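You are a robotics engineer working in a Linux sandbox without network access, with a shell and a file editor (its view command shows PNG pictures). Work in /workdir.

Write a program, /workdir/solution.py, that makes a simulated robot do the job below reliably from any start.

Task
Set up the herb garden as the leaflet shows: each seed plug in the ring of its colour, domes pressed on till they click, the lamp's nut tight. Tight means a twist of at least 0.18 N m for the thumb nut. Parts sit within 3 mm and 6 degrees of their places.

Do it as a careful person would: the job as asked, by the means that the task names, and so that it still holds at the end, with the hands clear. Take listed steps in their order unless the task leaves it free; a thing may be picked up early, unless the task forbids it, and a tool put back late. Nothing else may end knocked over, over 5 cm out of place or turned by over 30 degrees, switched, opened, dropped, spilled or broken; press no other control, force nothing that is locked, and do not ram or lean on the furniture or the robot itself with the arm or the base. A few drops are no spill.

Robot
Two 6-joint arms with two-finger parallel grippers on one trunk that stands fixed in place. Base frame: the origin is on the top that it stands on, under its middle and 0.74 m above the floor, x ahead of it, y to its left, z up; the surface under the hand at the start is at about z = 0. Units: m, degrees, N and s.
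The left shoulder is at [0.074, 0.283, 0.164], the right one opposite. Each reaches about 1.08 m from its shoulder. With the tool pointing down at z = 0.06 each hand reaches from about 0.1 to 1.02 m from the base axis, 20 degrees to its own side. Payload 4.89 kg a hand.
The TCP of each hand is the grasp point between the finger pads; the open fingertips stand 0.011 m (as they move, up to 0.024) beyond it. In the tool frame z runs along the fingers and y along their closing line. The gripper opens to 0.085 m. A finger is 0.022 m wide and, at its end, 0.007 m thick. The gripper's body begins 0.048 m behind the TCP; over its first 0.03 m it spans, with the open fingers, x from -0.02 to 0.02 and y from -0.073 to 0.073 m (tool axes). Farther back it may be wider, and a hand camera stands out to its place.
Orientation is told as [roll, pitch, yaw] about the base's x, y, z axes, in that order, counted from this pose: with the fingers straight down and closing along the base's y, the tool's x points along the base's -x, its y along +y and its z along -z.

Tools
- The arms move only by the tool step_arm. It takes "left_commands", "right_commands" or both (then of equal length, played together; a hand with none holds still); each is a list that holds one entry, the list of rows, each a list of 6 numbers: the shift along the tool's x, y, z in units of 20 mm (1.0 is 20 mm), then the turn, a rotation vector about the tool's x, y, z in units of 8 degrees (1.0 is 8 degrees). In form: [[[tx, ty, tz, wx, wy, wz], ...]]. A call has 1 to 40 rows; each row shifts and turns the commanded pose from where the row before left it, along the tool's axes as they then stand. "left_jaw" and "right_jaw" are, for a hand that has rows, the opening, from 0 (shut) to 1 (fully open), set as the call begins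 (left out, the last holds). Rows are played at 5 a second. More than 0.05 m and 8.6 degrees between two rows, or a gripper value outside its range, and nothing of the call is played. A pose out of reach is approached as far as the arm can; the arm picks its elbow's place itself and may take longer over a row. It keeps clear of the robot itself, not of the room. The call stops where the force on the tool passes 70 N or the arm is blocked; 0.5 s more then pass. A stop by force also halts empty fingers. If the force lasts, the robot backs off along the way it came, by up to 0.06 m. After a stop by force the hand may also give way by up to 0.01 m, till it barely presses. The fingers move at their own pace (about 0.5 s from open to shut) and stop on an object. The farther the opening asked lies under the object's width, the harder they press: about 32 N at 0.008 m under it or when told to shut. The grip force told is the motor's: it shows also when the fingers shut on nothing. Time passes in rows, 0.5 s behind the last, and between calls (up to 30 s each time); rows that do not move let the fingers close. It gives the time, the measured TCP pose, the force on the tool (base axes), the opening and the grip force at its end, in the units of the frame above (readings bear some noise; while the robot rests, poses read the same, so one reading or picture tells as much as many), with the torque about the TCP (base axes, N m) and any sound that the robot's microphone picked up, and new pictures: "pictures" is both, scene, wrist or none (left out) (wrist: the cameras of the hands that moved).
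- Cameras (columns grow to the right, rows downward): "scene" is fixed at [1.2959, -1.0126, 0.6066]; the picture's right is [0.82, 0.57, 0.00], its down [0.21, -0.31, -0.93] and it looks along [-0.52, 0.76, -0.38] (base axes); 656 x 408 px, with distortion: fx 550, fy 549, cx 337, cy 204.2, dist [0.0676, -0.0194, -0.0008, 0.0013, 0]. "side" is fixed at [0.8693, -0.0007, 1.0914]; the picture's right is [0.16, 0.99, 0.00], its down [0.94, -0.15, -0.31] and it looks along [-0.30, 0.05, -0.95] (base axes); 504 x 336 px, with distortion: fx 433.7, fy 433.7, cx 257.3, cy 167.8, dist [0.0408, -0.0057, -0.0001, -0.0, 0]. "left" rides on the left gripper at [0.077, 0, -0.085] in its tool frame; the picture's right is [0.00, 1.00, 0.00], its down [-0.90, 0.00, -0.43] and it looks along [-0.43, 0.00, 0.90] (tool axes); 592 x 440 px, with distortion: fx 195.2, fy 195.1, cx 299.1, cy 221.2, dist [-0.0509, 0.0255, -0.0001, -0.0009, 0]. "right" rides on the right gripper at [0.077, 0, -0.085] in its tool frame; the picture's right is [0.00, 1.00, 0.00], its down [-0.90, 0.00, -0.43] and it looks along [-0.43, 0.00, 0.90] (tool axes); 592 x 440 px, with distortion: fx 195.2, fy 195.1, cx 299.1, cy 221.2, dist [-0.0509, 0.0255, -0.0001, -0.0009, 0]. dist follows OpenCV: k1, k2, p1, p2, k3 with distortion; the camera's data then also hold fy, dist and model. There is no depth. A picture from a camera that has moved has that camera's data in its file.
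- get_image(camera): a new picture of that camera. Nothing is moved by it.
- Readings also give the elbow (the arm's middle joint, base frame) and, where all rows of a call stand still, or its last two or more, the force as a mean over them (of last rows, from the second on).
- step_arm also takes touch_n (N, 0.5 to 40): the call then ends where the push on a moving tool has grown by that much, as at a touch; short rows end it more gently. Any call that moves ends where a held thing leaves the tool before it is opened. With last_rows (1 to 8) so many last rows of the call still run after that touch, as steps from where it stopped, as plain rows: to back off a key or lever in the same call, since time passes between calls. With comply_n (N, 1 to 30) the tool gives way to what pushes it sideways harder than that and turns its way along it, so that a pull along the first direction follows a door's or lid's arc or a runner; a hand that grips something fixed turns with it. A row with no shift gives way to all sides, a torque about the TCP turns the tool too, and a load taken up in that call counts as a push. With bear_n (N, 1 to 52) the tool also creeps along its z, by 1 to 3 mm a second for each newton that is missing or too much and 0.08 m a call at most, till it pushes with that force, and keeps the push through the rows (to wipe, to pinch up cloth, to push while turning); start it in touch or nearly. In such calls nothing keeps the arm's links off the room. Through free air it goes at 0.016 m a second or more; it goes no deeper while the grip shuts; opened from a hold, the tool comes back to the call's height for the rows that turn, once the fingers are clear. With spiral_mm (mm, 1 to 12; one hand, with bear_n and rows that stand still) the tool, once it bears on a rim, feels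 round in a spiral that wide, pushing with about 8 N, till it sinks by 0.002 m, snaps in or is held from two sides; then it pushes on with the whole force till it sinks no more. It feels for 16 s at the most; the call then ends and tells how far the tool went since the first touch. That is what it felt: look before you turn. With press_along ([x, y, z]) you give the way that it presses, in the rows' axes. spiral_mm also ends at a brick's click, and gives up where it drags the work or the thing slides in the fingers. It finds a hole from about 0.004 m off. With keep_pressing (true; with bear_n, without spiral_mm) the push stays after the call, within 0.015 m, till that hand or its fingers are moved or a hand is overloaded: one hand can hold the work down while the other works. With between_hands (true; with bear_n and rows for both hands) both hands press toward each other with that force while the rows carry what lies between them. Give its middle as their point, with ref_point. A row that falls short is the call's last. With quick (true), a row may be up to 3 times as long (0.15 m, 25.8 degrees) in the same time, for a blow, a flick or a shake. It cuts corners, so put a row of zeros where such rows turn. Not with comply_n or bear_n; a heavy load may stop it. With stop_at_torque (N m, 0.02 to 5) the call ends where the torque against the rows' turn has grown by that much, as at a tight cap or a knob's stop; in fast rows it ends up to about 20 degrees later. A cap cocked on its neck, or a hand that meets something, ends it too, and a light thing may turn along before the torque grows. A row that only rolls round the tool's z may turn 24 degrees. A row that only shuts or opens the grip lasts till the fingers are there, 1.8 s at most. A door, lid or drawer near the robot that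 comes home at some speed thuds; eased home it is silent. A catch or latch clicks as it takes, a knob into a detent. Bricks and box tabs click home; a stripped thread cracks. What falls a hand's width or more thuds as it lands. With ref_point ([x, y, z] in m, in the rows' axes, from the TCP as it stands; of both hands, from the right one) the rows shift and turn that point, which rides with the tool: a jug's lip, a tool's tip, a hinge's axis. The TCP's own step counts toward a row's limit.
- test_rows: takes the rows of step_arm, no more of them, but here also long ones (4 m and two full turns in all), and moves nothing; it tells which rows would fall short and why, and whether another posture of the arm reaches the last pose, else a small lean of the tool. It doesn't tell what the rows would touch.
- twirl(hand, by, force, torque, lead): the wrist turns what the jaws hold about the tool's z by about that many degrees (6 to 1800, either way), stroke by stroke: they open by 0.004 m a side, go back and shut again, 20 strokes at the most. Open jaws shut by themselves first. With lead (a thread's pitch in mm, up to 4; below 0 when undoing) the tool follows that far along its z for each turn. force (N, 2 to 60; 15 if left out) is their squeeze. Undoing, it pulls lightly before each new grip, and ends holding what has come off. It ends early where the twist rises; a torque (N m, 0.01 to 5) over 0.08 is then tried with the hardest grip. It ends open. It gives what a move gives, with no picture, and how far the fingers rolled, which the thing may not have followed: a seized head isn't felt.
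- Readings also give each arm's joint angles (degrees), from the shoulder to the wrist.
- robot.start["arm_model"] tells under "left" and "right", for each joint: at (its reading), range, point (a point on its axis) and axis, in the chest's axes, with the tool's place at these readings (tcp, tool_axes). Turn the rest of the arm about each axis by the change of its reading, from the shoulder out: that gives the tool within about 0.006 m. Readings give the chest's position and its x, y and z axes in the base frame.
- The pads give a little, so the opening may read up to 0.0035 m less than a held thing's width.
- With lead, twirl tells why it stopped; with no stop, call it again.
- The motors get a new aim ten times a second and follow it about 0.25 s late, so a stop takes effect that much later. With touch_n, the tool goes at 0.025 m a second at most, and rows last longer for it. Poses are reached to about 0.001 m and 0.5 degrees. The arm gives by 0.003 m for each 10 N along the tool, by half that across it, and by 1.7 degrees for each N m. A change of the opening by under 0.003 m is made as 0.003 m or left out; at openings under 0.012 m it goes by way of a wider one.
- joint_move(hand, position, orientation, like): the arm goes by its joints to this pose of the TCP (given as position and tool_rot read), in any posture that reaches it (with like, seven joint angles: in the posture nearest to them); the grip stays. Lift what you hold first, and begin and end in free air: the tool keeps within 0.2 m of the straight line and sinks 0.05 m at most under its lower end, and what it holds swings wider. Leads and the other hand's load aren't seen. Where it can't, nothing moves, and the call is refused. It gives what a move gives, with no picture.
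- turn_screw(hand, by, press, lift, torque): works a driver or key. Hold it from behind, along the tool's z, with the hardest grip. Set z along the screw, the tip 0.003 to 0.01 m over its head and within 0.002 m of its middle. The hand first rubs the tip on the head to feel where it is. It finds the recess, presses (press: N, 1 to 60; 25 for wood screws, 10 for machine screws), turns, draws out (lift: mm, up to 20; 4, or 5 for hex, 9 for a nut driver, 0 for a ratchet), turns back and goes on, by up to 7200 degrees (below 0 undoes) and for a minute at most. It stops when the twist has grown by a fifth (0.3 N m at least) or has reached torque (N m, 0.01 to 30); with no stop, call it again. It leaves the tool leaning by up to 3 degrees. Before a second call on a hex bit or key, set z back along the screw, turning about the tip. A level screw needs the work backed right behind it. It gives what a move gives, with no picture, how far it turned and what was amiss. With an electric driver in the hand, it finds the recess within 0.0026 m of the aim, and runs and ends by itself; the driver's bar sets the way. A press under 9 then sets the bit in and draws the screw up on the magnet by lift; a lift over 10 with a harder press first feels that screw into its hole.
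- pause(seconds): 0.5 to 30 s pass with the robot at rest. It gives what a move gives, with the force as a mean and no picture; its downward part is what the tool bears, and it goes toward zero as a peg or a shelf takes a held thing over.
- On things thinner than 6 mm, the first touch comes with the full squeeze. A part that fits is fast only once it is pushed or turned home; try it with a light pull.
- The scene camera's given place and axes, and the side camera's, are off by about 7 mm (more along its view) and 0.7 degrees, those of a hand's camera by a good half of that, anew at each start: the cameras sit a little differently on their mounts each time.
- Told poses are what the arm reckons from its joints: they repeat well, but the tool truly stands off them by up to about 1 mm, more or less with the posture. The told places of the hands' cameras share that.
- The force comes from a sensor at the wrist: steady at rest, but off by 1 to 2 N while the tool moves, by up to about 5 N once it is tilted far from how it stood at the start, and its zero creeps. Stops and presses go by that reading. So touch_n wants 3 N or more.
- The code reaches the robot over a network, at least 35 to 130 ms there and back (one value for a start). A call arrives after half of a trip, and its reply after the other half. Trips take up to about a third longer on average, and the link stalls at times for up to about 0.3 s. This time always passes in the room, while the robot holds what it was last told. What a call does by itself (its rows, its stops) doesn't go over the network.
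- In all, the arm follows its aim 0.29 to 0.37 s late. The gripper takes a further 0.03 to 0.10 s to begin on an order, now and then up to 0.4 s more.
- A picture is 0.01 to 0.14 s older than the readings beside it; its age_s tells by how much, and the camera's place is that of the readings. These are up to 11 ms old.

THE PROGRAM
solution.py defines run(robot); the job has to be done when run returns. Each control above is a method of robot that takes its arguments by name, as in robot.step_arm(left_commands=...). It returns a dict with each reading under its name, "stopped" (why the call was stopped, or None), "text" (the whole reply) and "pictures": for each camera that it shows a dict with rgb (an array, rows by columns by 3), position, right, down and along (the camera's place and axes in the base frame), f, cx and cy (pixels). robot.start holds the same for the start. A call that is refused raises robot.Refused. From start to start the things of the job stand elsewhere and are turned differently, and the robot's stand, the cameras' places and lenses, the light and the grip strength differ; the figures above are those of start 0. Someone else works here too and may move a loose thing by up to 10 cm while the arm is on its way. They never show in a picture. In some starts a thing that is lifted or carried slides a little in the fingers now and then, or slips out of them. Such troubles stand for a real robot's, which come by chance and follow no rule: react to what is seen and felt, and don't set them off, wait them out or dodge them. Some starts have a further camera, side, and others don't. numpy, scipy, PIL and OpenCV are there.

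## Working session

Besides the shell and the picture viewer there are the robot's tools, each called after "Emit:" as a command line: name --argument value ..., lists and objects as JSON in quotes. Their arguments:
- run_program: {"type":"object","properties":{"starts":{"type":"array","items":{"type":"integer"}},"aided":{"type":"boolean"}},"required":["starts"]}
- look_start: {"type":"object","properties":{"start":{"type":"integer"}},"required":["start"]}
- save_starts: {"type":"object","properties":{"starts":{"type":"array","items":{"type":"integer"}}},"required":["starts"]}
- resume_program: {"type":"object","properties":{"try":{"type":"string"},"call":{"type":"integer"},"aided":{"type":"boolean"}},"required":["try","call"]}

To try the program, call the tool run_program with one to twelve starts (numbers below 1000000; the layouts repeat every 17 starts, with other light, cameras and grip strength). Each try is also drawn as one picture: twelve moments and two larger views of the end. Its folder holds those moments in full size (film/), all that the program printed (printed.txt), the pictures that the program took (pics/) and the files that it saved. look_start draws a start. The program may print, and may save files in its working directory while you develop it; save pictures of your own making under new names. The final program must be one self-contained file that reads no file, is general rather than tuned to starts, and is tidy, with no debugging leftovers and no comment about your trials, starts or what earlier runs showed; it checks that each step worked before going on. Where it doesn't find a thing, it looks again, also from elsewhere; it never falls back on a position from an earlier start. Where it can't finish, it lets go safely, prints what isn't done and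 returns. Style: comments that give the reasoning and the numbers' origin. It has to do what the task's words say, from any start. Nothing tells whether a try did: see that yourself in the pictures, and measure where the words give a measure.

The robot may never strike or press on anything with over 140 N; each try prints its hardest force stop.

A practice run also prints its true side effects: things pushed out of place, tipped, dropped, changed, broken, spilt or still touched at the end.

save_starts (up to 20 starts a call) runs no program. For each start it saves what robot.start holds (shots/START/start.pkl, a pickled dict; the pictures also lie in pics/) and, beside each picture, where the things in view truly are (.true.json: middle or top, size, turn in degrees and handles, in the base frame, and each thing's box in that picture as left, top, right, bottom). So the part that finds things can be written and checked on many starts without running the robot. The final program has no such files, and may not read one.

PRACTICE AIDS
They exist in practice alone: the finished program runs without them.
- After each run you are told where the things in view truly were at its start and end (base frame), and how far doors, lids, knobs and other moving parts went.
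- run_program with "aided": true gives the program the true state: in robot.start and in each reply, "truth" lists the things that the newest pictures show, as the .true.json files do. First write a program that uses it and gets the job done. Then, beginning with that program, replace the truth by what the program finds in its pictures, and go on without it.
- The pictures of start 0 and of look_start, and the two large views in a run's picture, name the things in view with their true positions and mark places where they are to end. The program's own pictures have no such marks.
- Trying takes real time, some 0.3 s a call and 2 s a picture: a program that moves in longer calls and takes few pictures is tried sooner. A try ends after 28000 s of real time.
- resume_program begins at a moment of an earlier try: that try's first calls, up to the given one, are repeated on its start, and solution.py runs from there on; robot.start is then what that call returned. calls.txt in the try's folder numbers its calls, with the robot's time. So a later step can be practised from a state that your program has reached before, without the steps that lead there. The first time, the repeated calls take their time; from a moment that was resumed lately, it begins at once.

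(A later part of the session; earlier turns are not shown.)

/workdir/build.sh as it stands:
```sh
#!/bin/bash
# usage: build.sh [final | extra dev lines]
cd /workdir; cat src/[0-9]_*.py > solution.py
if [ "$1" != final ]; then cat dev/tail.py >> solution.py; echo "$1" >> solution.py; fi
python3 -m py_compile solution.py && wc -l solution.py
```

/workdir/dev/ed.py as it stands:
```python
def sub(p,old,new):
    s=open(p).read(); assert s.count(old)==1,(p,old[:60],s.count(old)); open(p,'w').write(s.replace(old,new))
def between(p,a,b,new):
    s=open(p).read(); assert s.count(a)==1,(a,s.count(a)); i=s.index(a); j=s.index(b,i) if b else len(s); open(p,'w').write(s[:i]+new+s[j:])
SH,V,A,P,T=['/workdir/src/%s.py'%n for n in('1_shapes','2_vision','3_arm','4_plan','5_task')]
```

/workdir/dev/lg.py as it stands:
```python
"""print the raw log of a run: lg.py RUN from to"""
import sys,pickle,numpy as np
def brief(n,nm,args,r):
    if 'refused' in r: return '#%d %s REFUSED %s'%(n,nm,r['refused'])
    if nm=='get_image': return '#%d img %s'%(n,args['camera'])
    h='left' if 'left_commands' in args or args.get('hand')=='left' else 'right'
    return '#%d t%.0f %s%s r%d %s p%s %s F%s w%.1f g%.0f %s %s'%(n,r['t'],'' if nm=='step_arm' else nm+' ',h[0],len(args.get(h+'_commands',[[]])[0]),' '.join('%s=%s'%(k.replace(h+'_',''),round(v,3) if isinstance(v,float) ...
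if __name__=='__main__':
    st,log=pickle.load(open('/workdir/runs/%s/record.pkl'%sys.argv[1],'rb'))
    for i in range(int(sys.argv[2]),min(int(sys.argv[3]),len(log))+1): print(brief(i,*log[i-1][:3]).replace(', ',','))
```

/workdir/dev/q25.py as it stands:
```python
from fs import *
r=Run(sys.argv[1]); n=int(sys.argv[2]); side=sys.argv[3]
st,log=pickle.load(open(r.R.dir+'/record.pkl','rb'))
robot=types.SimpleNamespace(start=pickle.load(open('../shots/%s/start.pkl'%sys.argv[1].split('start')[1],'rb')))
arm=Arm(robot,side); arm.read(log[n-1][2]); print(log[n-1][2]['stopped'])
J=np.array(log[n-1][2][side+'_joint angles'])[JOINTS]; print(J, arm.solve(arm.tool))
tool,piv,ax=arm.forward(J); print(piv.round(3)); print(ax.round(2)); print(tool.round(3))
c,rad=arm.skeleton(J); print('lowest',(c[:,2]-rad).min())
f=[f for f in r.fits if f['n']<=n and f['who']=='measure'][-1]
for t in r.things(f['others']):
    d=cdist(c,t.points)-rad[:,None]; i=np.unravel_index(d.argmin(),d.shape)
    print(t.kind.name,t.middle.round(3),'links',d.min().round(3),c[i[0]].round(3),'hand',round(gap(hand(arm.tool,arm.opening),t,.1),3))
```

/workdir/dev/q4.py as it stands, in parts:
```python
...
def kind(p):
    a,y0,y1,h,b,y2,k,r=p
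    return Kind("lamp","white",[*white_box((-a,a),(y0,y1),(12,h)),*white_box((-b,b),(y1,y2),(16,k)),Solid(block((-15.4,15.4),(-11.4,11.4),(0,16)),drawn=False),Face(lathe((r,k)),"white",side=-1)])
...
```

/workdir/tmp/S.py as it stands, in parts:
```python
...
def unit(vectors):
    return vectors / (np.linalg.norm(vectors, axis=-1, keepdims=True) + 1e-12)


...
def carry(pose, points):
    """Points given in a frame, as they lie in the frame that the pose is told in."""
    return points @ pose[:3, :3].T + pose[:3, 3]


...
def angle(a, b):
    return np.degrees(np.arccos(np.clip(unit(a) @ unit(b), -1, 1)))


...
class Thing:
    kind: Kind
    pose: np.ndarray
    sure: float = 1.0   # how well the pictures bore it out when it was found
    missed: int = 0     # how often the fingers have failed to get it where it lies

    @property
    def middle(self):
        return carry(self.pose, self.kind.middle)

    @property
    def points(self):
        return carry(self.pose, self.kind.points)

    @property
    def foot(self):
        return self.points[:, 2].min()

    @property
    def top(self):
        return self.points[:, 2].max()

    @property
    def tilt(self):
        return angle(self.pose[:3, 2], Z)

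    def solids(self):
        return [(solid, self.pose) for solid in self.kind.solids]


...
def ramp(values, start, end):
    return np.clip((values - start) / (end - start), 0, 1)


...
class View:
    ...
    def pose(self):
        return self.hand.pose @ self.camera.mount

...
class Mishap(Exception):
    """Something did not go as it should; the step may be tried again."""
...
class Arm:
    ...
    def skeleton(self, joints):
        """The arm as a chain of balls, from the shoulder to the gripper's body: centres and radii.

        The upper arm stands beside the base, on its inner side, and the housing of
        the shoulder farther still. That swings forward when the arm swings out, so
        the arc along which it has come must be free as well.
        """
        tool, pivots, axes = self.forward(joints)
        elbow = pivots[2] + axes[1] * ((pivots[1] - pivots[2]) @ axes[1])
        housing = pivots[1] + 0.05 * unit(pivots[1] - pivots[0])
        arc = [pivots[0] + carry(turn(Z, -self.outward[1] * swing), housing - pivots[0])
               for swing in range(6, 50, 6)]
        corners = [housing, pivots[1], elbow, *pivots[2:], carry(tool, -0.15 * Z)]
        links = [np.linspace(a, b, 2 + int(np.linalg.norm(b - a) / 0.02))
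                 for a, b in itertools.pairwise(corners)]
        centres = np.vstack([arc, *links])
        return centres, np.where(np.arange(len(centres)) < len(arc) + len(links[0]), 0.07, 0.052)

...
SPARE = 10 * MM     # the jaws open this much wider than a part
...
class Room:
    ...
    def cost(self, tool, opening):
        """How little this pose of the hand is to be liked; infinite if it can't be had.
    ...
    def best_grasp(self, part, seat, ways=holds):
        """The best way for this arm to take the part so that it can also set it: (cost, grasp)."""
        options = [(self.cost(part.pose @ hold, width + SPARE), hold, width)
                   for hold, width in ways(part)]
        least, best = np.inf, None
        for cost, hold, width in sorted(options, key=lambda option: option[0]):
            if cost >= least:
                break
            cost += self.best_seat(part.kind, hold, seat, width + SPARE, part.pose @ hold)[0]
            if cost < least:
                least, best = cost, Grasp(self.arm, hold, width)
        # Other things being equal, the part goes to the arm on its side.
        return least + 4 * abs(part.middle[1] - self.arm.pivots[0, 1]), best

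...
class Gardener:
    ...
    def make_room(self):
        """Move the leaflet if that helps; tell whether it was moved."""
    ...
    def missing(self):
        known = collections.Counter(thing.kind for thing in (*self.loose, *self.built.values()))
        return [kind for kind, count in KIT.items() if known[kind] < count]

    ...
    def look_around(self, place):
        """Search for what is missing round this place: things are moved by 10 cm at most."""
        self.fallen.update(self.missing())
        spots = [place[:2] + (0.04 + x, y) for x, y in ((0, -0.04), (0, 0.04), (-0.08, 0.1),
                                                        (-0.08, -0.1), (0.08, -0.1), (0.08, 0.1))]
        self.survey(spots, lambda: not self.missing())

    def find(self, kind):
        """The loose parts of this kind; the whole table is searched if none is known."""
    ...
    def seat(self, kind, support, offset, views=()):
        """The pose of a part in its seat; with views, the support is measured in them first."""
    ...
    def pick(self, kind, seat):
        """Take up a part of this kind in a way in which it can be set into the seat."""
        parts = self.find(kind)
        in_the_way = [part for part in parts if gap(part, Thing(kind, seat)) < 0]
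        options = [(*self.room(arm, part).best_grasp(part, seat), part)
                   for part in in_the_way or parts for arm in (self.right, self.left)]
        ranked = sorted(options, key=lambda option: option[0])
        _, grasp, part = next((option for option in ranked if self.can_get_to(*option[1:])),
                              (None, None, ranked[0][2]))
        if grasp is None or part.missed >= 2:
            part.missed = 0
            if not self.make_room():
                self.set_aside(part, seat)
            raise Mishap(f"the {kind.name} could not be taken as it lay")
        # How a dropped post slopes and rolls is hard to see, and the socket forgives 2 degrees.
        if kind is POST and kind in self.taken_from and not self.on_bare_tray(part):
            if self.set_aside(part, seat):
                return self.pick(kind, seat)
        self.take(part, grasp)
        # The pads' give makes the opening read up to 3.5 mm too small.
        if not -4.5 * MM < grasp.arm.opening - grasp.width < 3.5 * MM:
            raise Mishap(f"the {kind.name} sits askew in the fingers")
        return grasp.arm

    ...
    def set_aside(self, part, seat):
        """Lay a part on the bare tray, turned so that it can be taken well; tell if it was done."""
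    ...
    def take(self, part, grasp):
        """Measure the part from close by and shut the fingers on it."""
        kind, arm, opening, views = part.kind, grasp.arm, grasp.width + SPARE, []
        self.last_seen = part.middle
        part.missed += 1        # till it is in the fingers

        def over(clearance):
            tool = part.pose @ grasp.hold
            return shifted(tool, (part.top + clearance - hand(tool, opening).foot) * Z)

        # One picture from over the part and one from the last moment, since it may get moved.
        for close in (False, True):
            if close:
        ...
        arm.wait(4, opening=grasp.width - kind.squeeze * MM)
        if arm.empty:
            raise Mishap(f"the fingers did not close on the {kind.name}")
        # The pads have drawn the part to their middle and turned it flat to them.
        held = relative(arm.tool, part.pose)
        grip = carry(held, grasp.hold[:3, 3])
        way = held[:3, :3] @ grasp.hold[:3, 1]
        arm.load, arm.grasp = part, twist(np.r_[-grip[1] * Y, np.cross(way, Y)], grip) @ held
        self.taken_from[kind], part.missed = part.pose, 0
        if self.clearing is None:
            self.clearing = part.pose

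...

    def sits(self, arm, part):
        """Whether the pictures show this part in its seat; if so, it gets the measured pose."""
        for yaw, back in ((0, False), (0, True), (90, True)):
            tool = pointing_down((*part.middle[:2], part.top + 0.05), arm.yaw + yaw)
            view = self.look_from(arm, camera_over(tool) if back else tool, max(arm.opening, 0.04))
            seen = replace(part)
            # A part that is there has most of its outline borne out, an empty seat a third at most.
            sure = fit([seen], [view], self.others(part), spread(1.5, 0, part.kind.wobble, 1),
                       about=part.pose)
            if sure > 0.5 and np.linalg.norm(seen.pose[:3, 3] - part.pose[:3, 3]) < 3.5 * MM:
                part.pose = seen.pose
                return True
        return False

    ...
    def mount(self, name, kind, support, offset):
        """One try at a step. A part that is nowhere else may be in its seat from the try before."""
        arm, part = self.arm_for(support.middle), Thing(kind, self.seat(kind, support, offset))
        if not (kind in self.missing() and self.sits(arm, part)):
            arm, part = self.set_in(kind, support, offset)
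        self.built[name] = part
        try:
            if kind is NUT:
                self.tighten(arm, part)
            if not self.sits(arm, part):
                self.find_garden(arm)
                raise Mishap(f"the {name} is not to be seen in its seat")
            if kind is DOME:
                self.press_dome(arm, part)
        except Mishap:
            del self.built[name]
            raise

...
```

View /workdir/runs/026_start1040/film.png

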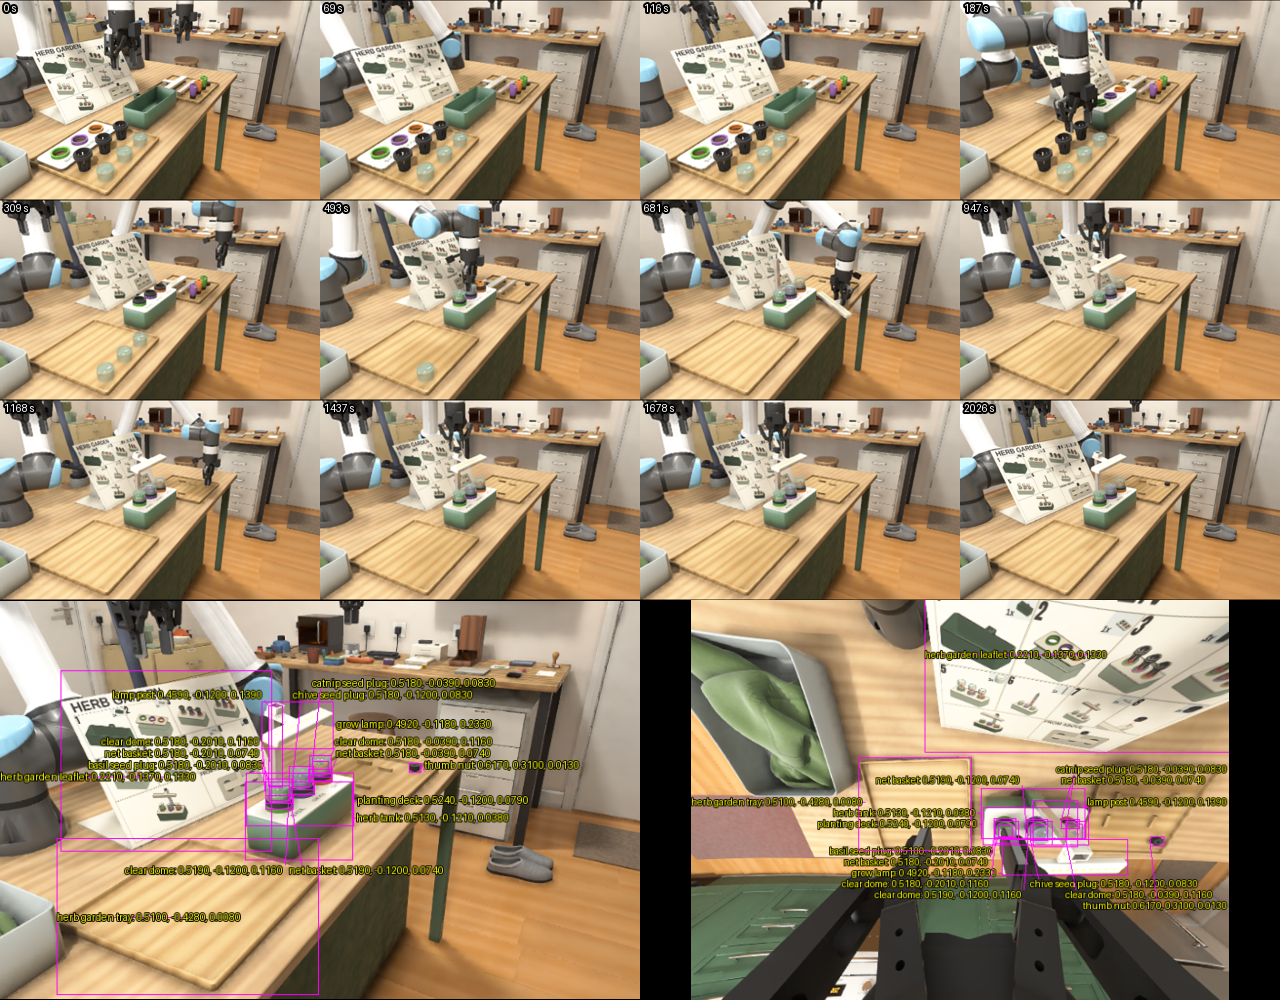

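```bash
cd /workdir/dev; cat > e6.py <<'EOF'
from ed import *
sub(A,'''        corners = [housing, pivots[1], elbow, *pivots[2:], carry(tool, -0.15 * Z)]
''','''        # The wrist turns three right angles, and at each a housing sticks out backward.
        wrist = [pivots[3], pivots[4], pivots[4] + axes[4] * ((pivots[5] - pivots[4]) @ axes[4]),
                 carry(tool, -0.15 * Z)]
        caps = [corner + 0.02 * unit(corner - after) for corner, after in itertools.pairwise(wrist)]
        corners = [housing, pivots[1], elbow, pivots[2], *wrist]
''')
sub(A,"centres = np.vstack([arc, *links])","centres = np.vstack([arc, *links, caps])")
sub(SH,"    missed: int = 0     # how often the fingers have failed to get it where it lies",
       "    missed: tuple = ()  # the holds in which the fingers have failed to get it where it lies")
sub(P,'''        options = [(self.cost(part.pose @ hold, width + SPARE), hold, width)
                   for hold, width in ways(part)]
''','''        def like_a_miss(hold):
            # Something unseen may stand in the way of a hold that has failed, and of those near it.
            return sum(2 * ramp(min(angle(hold[:3, 1], sign * miss[:3, 1]) for sign in (1, -1))
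                                + angle(hold[:3, 2], miss[:3, 2]), 45, 0) for miss in part.missed)

        options = [(self.cost(part.pose @ hold, width + SPARE) + like_a_miss(hold), hold, width)
                   for hold, width in ways(part)]
''')
sub(T,'''        parts = self.find(kind)
        in_the_way''','''        self.look_around(self.find(kind)[0].middle)     # what is missing may stand beside it
        parts = self.find(kind)
        in_the_way''')
sub(T,'''        if grasp is None or part.missed >= 2:
            part.missed = 0
            if not self.make_room():
                self.set_aside(part, seat)
            raise Mishap(f"the {kind.name} could not be taken as it lay")
''','''        if grasp is None or len(part.missed) >= 2:
            if self.make_room() or self.set_aside(part, seat) or grasp is None:
                raise Mishap(f"the {kind.name} could not be taken as it lay")
''')
sub(T,"        part.missed += 1        # till it is in the fingers","        part.missed += (grasp.hold,)    # till it is in the fingers")
sub(T,"part.missed = part.pose, 0","part.missed = part.pose, ()")
sub(T,'''    def sits(self, arm, part):
        """Whether the pictures show this part in its seat; if so, it gets the measured pose."""
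''','''    def sits(self, arm, part, needed):
        """Whether a picture bears out this share of the part's outline in its seat.

        If so, the part gets the measured pose. One that is there scores over 0.7 in a
        good view; an empty ring, which is as dark and round as a basket, up to 0.6.
        """
''')
sub(T,"            # A part that is there has most of its outline borne out, an empty seat a third at most.\n","")
sub(T,"            if sure > 0.5 and np.linalg.norm(seen","            if sure > needed and np.linalg.norm(seen")
sub(T,"self.missing() and self.sits(arm, part)):","self.missing() and self.sits(arm, part, 0.68)):")
sub(T,"            if not self.sits(arm, part):","            if not self.sits(arm, part, 0.5):       # less will do, as it was felt to go in")
EOF
python3 e6.py; cd ..; awk 'length>100' src/*.py; ./build.sh ""; cd dev; python3 q25.py 026_start1033 312 right | tail -5;  python3 q25.py 026_start1040 261 left | grep leafl
for r in "011_start4" "014_start9" "020_start1008" "022_start1012" "021_start102" "025_start1016"; do python3 lg.py $r 1 700 2>/dev/null| grep -B1 "left the tool" | cut -c1-190; done
(timeout 570 python3 dry.py 'range(0,9)' > ../tmp/d1.txt 2>&1 &  timeout 570 python3 dry.py 'range(9,17)' > ../tmp/d2.txt 2>&1; wait); cat ../tmp/d1.txt ../tmp/d2.txt
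```

```text
1941 solution.py
purple plug [ 0.495 -0.06   0.083] links 0.01 [ 0.476 -0.114  0.166] hand 0.055
orange plug [ 0.562 -0.107  0.083] links 0.031 [ 0.476 -0.114  0.166] hand 0.056
dome [ 0.431 -0.012  0.116] links 0.038 [ 0.482 -0.097  0.176] hand 0.09
dome [ 0.496 -0.059  0.116] links -0.003 [ 0.482 -0.097  0.176] hand 0.049
dome [ 0.562 -0.105  0.116] links 0.021 [ 0.476 -0.114  0.166] hand 0.051
leaflet [0.249 0.017 0.132] links -0.005 [ 0.223 -0.034  0.303] hand 0.047
#363 t770 l r4 jaw=0.0 p[563.1,270.7,36.2] [-0.9,36.4,88.1] F[0.3,-0.4,2.1] w22.0 g36  
#364 t772 l r40  p[563.6,271.3,152.2] [-1.1,36.3,88.1] F[0.4,0.0,0.5] w0.0 g29 stopped in row 6 (left hand): the held thing left the tool;  
#456 t962 l r4 jaw=0.0 p[552.2,313.7,34.4] [-1.2,36.6,83.3] F[-1.8,-1.8,0.4] w22.1 g36  
#457 t964 l r36  p[552.5,312.9,188.5] [-1.2,36.5,83.3] F[-1.8,-1.7,-1.6] w0.0 g28 stopped in row 7 (left hand): the held thing left the tool;  
#264 t633 l r4 jaw=0.0 p[563.8,266.7,34.8] [0.0,36.1,90.0] F[-0.5,-0.7,0.8] w22.0 g36  
#265 t634 l r4  p[563.9,267.1,84.4] [0.0,36.1,90.1] F[-1.5,-0.8,0.9] w0.0 g30 stopped in row 4 (left hand): the held thing left the tool;  
#311 t711 l r4 jaw=0.0 p[551.0,314.9,37.2] [0.5,35.2,83.9] F[1.2,1.8,1.8] w22.0 g44  
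#312 t713 l r36  p[550.7,315.0,172.3] [0.7,35.1,84.3] F[1.0,1.4,0.9] w0.0 g36 stopped in row 6 (left hand): the held thing left the tool;  
#54 t148 r r4 jaw=0.0 p[435.1,-314.4,37.4] [0.1,0.0,-0.2] F[-0.3,-0.6,0.4] w54.0 g39  
#55 t149 r r23  p[435.5,-314.1,129.5] [0.1,-0.4,-0.2] F[-0.1,0.1,0.4] w5.5 g4 stopped in row 5 (right hand): the held thing left the tool; 
#55 t150 r r4 jaw=0.0 p[388.8,-375.4,37.1] [0.0,0.3,2.7] F[-1.2,0.9,2.2] w54.0 g31  
#56 t156 r r31  p[452.4,-127.6,132.1] [0.0,0.1,-122.1] F[-0.1,-0.9,0.9] w0.0 g23 stopped in row 28 (right hand): the held thing left the tool 
0 None rows 2019 63s LEAF {'The herb garden is set up.': 1}
1 None rows 2020 59s LEAF {'The herb garden is set up.': 1}
2 None rows 1770 68s  {'The herb garden is set up.': 1}
3 None rows 2047 58s LEAF {'The herb garden is set up.': 1}
4 None rows 1809 59s  {'The herb garden is set up.': 1}
5 None rows 2040 57s LEAF {'The herb garden is set up.': 1}
6 None rows 2038 68s LEAF {'The herb garden is set up.': 1}
7 None rows 1989 60s LEAF {'The herb garden is set up.': 1}
8 None rows 2041 65s LEAF {'The herb garden is set up.': 1}
9 None rows 1979 59s LEAF {'The herb garden is set up.': 1}
10 None rows 2032 58s LEAF {'The herb garden is set up.': 1}
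11 None rows 2064 60s LEAF {'The herb garden is set up.': 1}
12 None rows 2043 72s LEAF {"Looking from elsewhere: the right arm can't get there.": 1, 'The herb garden is set up.': 1}
13 None rows 2147 68s LEAF {'The post has to be tried again: the post could not be taken as it lay.': 1, 'The herb garden is set up.': 1}
14 None rows 2048 63s LEAF {'The herb garden is set up.': 1}
15 None rows 2009 65s LEAF {'The herb garden is set up.': 1}
16 None rows 2007 66s LEAF {'The herb garden is set up.': 1}
```

```bash
cd /workdir/dev; (nohup python3 dry.py 'range(17,45)' > ../tmp/d1.txt 2>&1 &) ; (nohup python3 dry.py 'range(45,73)' > ../tmp/d2.txt 2>&1 &) ; sleep 8; cd ..; rm -rf tmp/src_027; cp -r src tmp/src_027; ./build.sh "$(python3 dev/mkhook.py "{1034:{'deck':(-0.7,0)},1042:{'post':(0.05,0)},1043:{'post':(0.08,0)},1044:{'post':(0.11,0)},1045:{'post':(0.06,0)},1046:{'post':(0.09,0),'deck':(-0.6,0)},1047:{'post':(0.12,0)},1048:{'post':(0.07,0),'deck':(-0.8,0)},1049:{'post':(0.1,0)},1050:{'post':(0.05,0)},1051:{'post':(0.08,0),'deck':(-0.75,0)}}")"
```

```text
1963 solution.py
```

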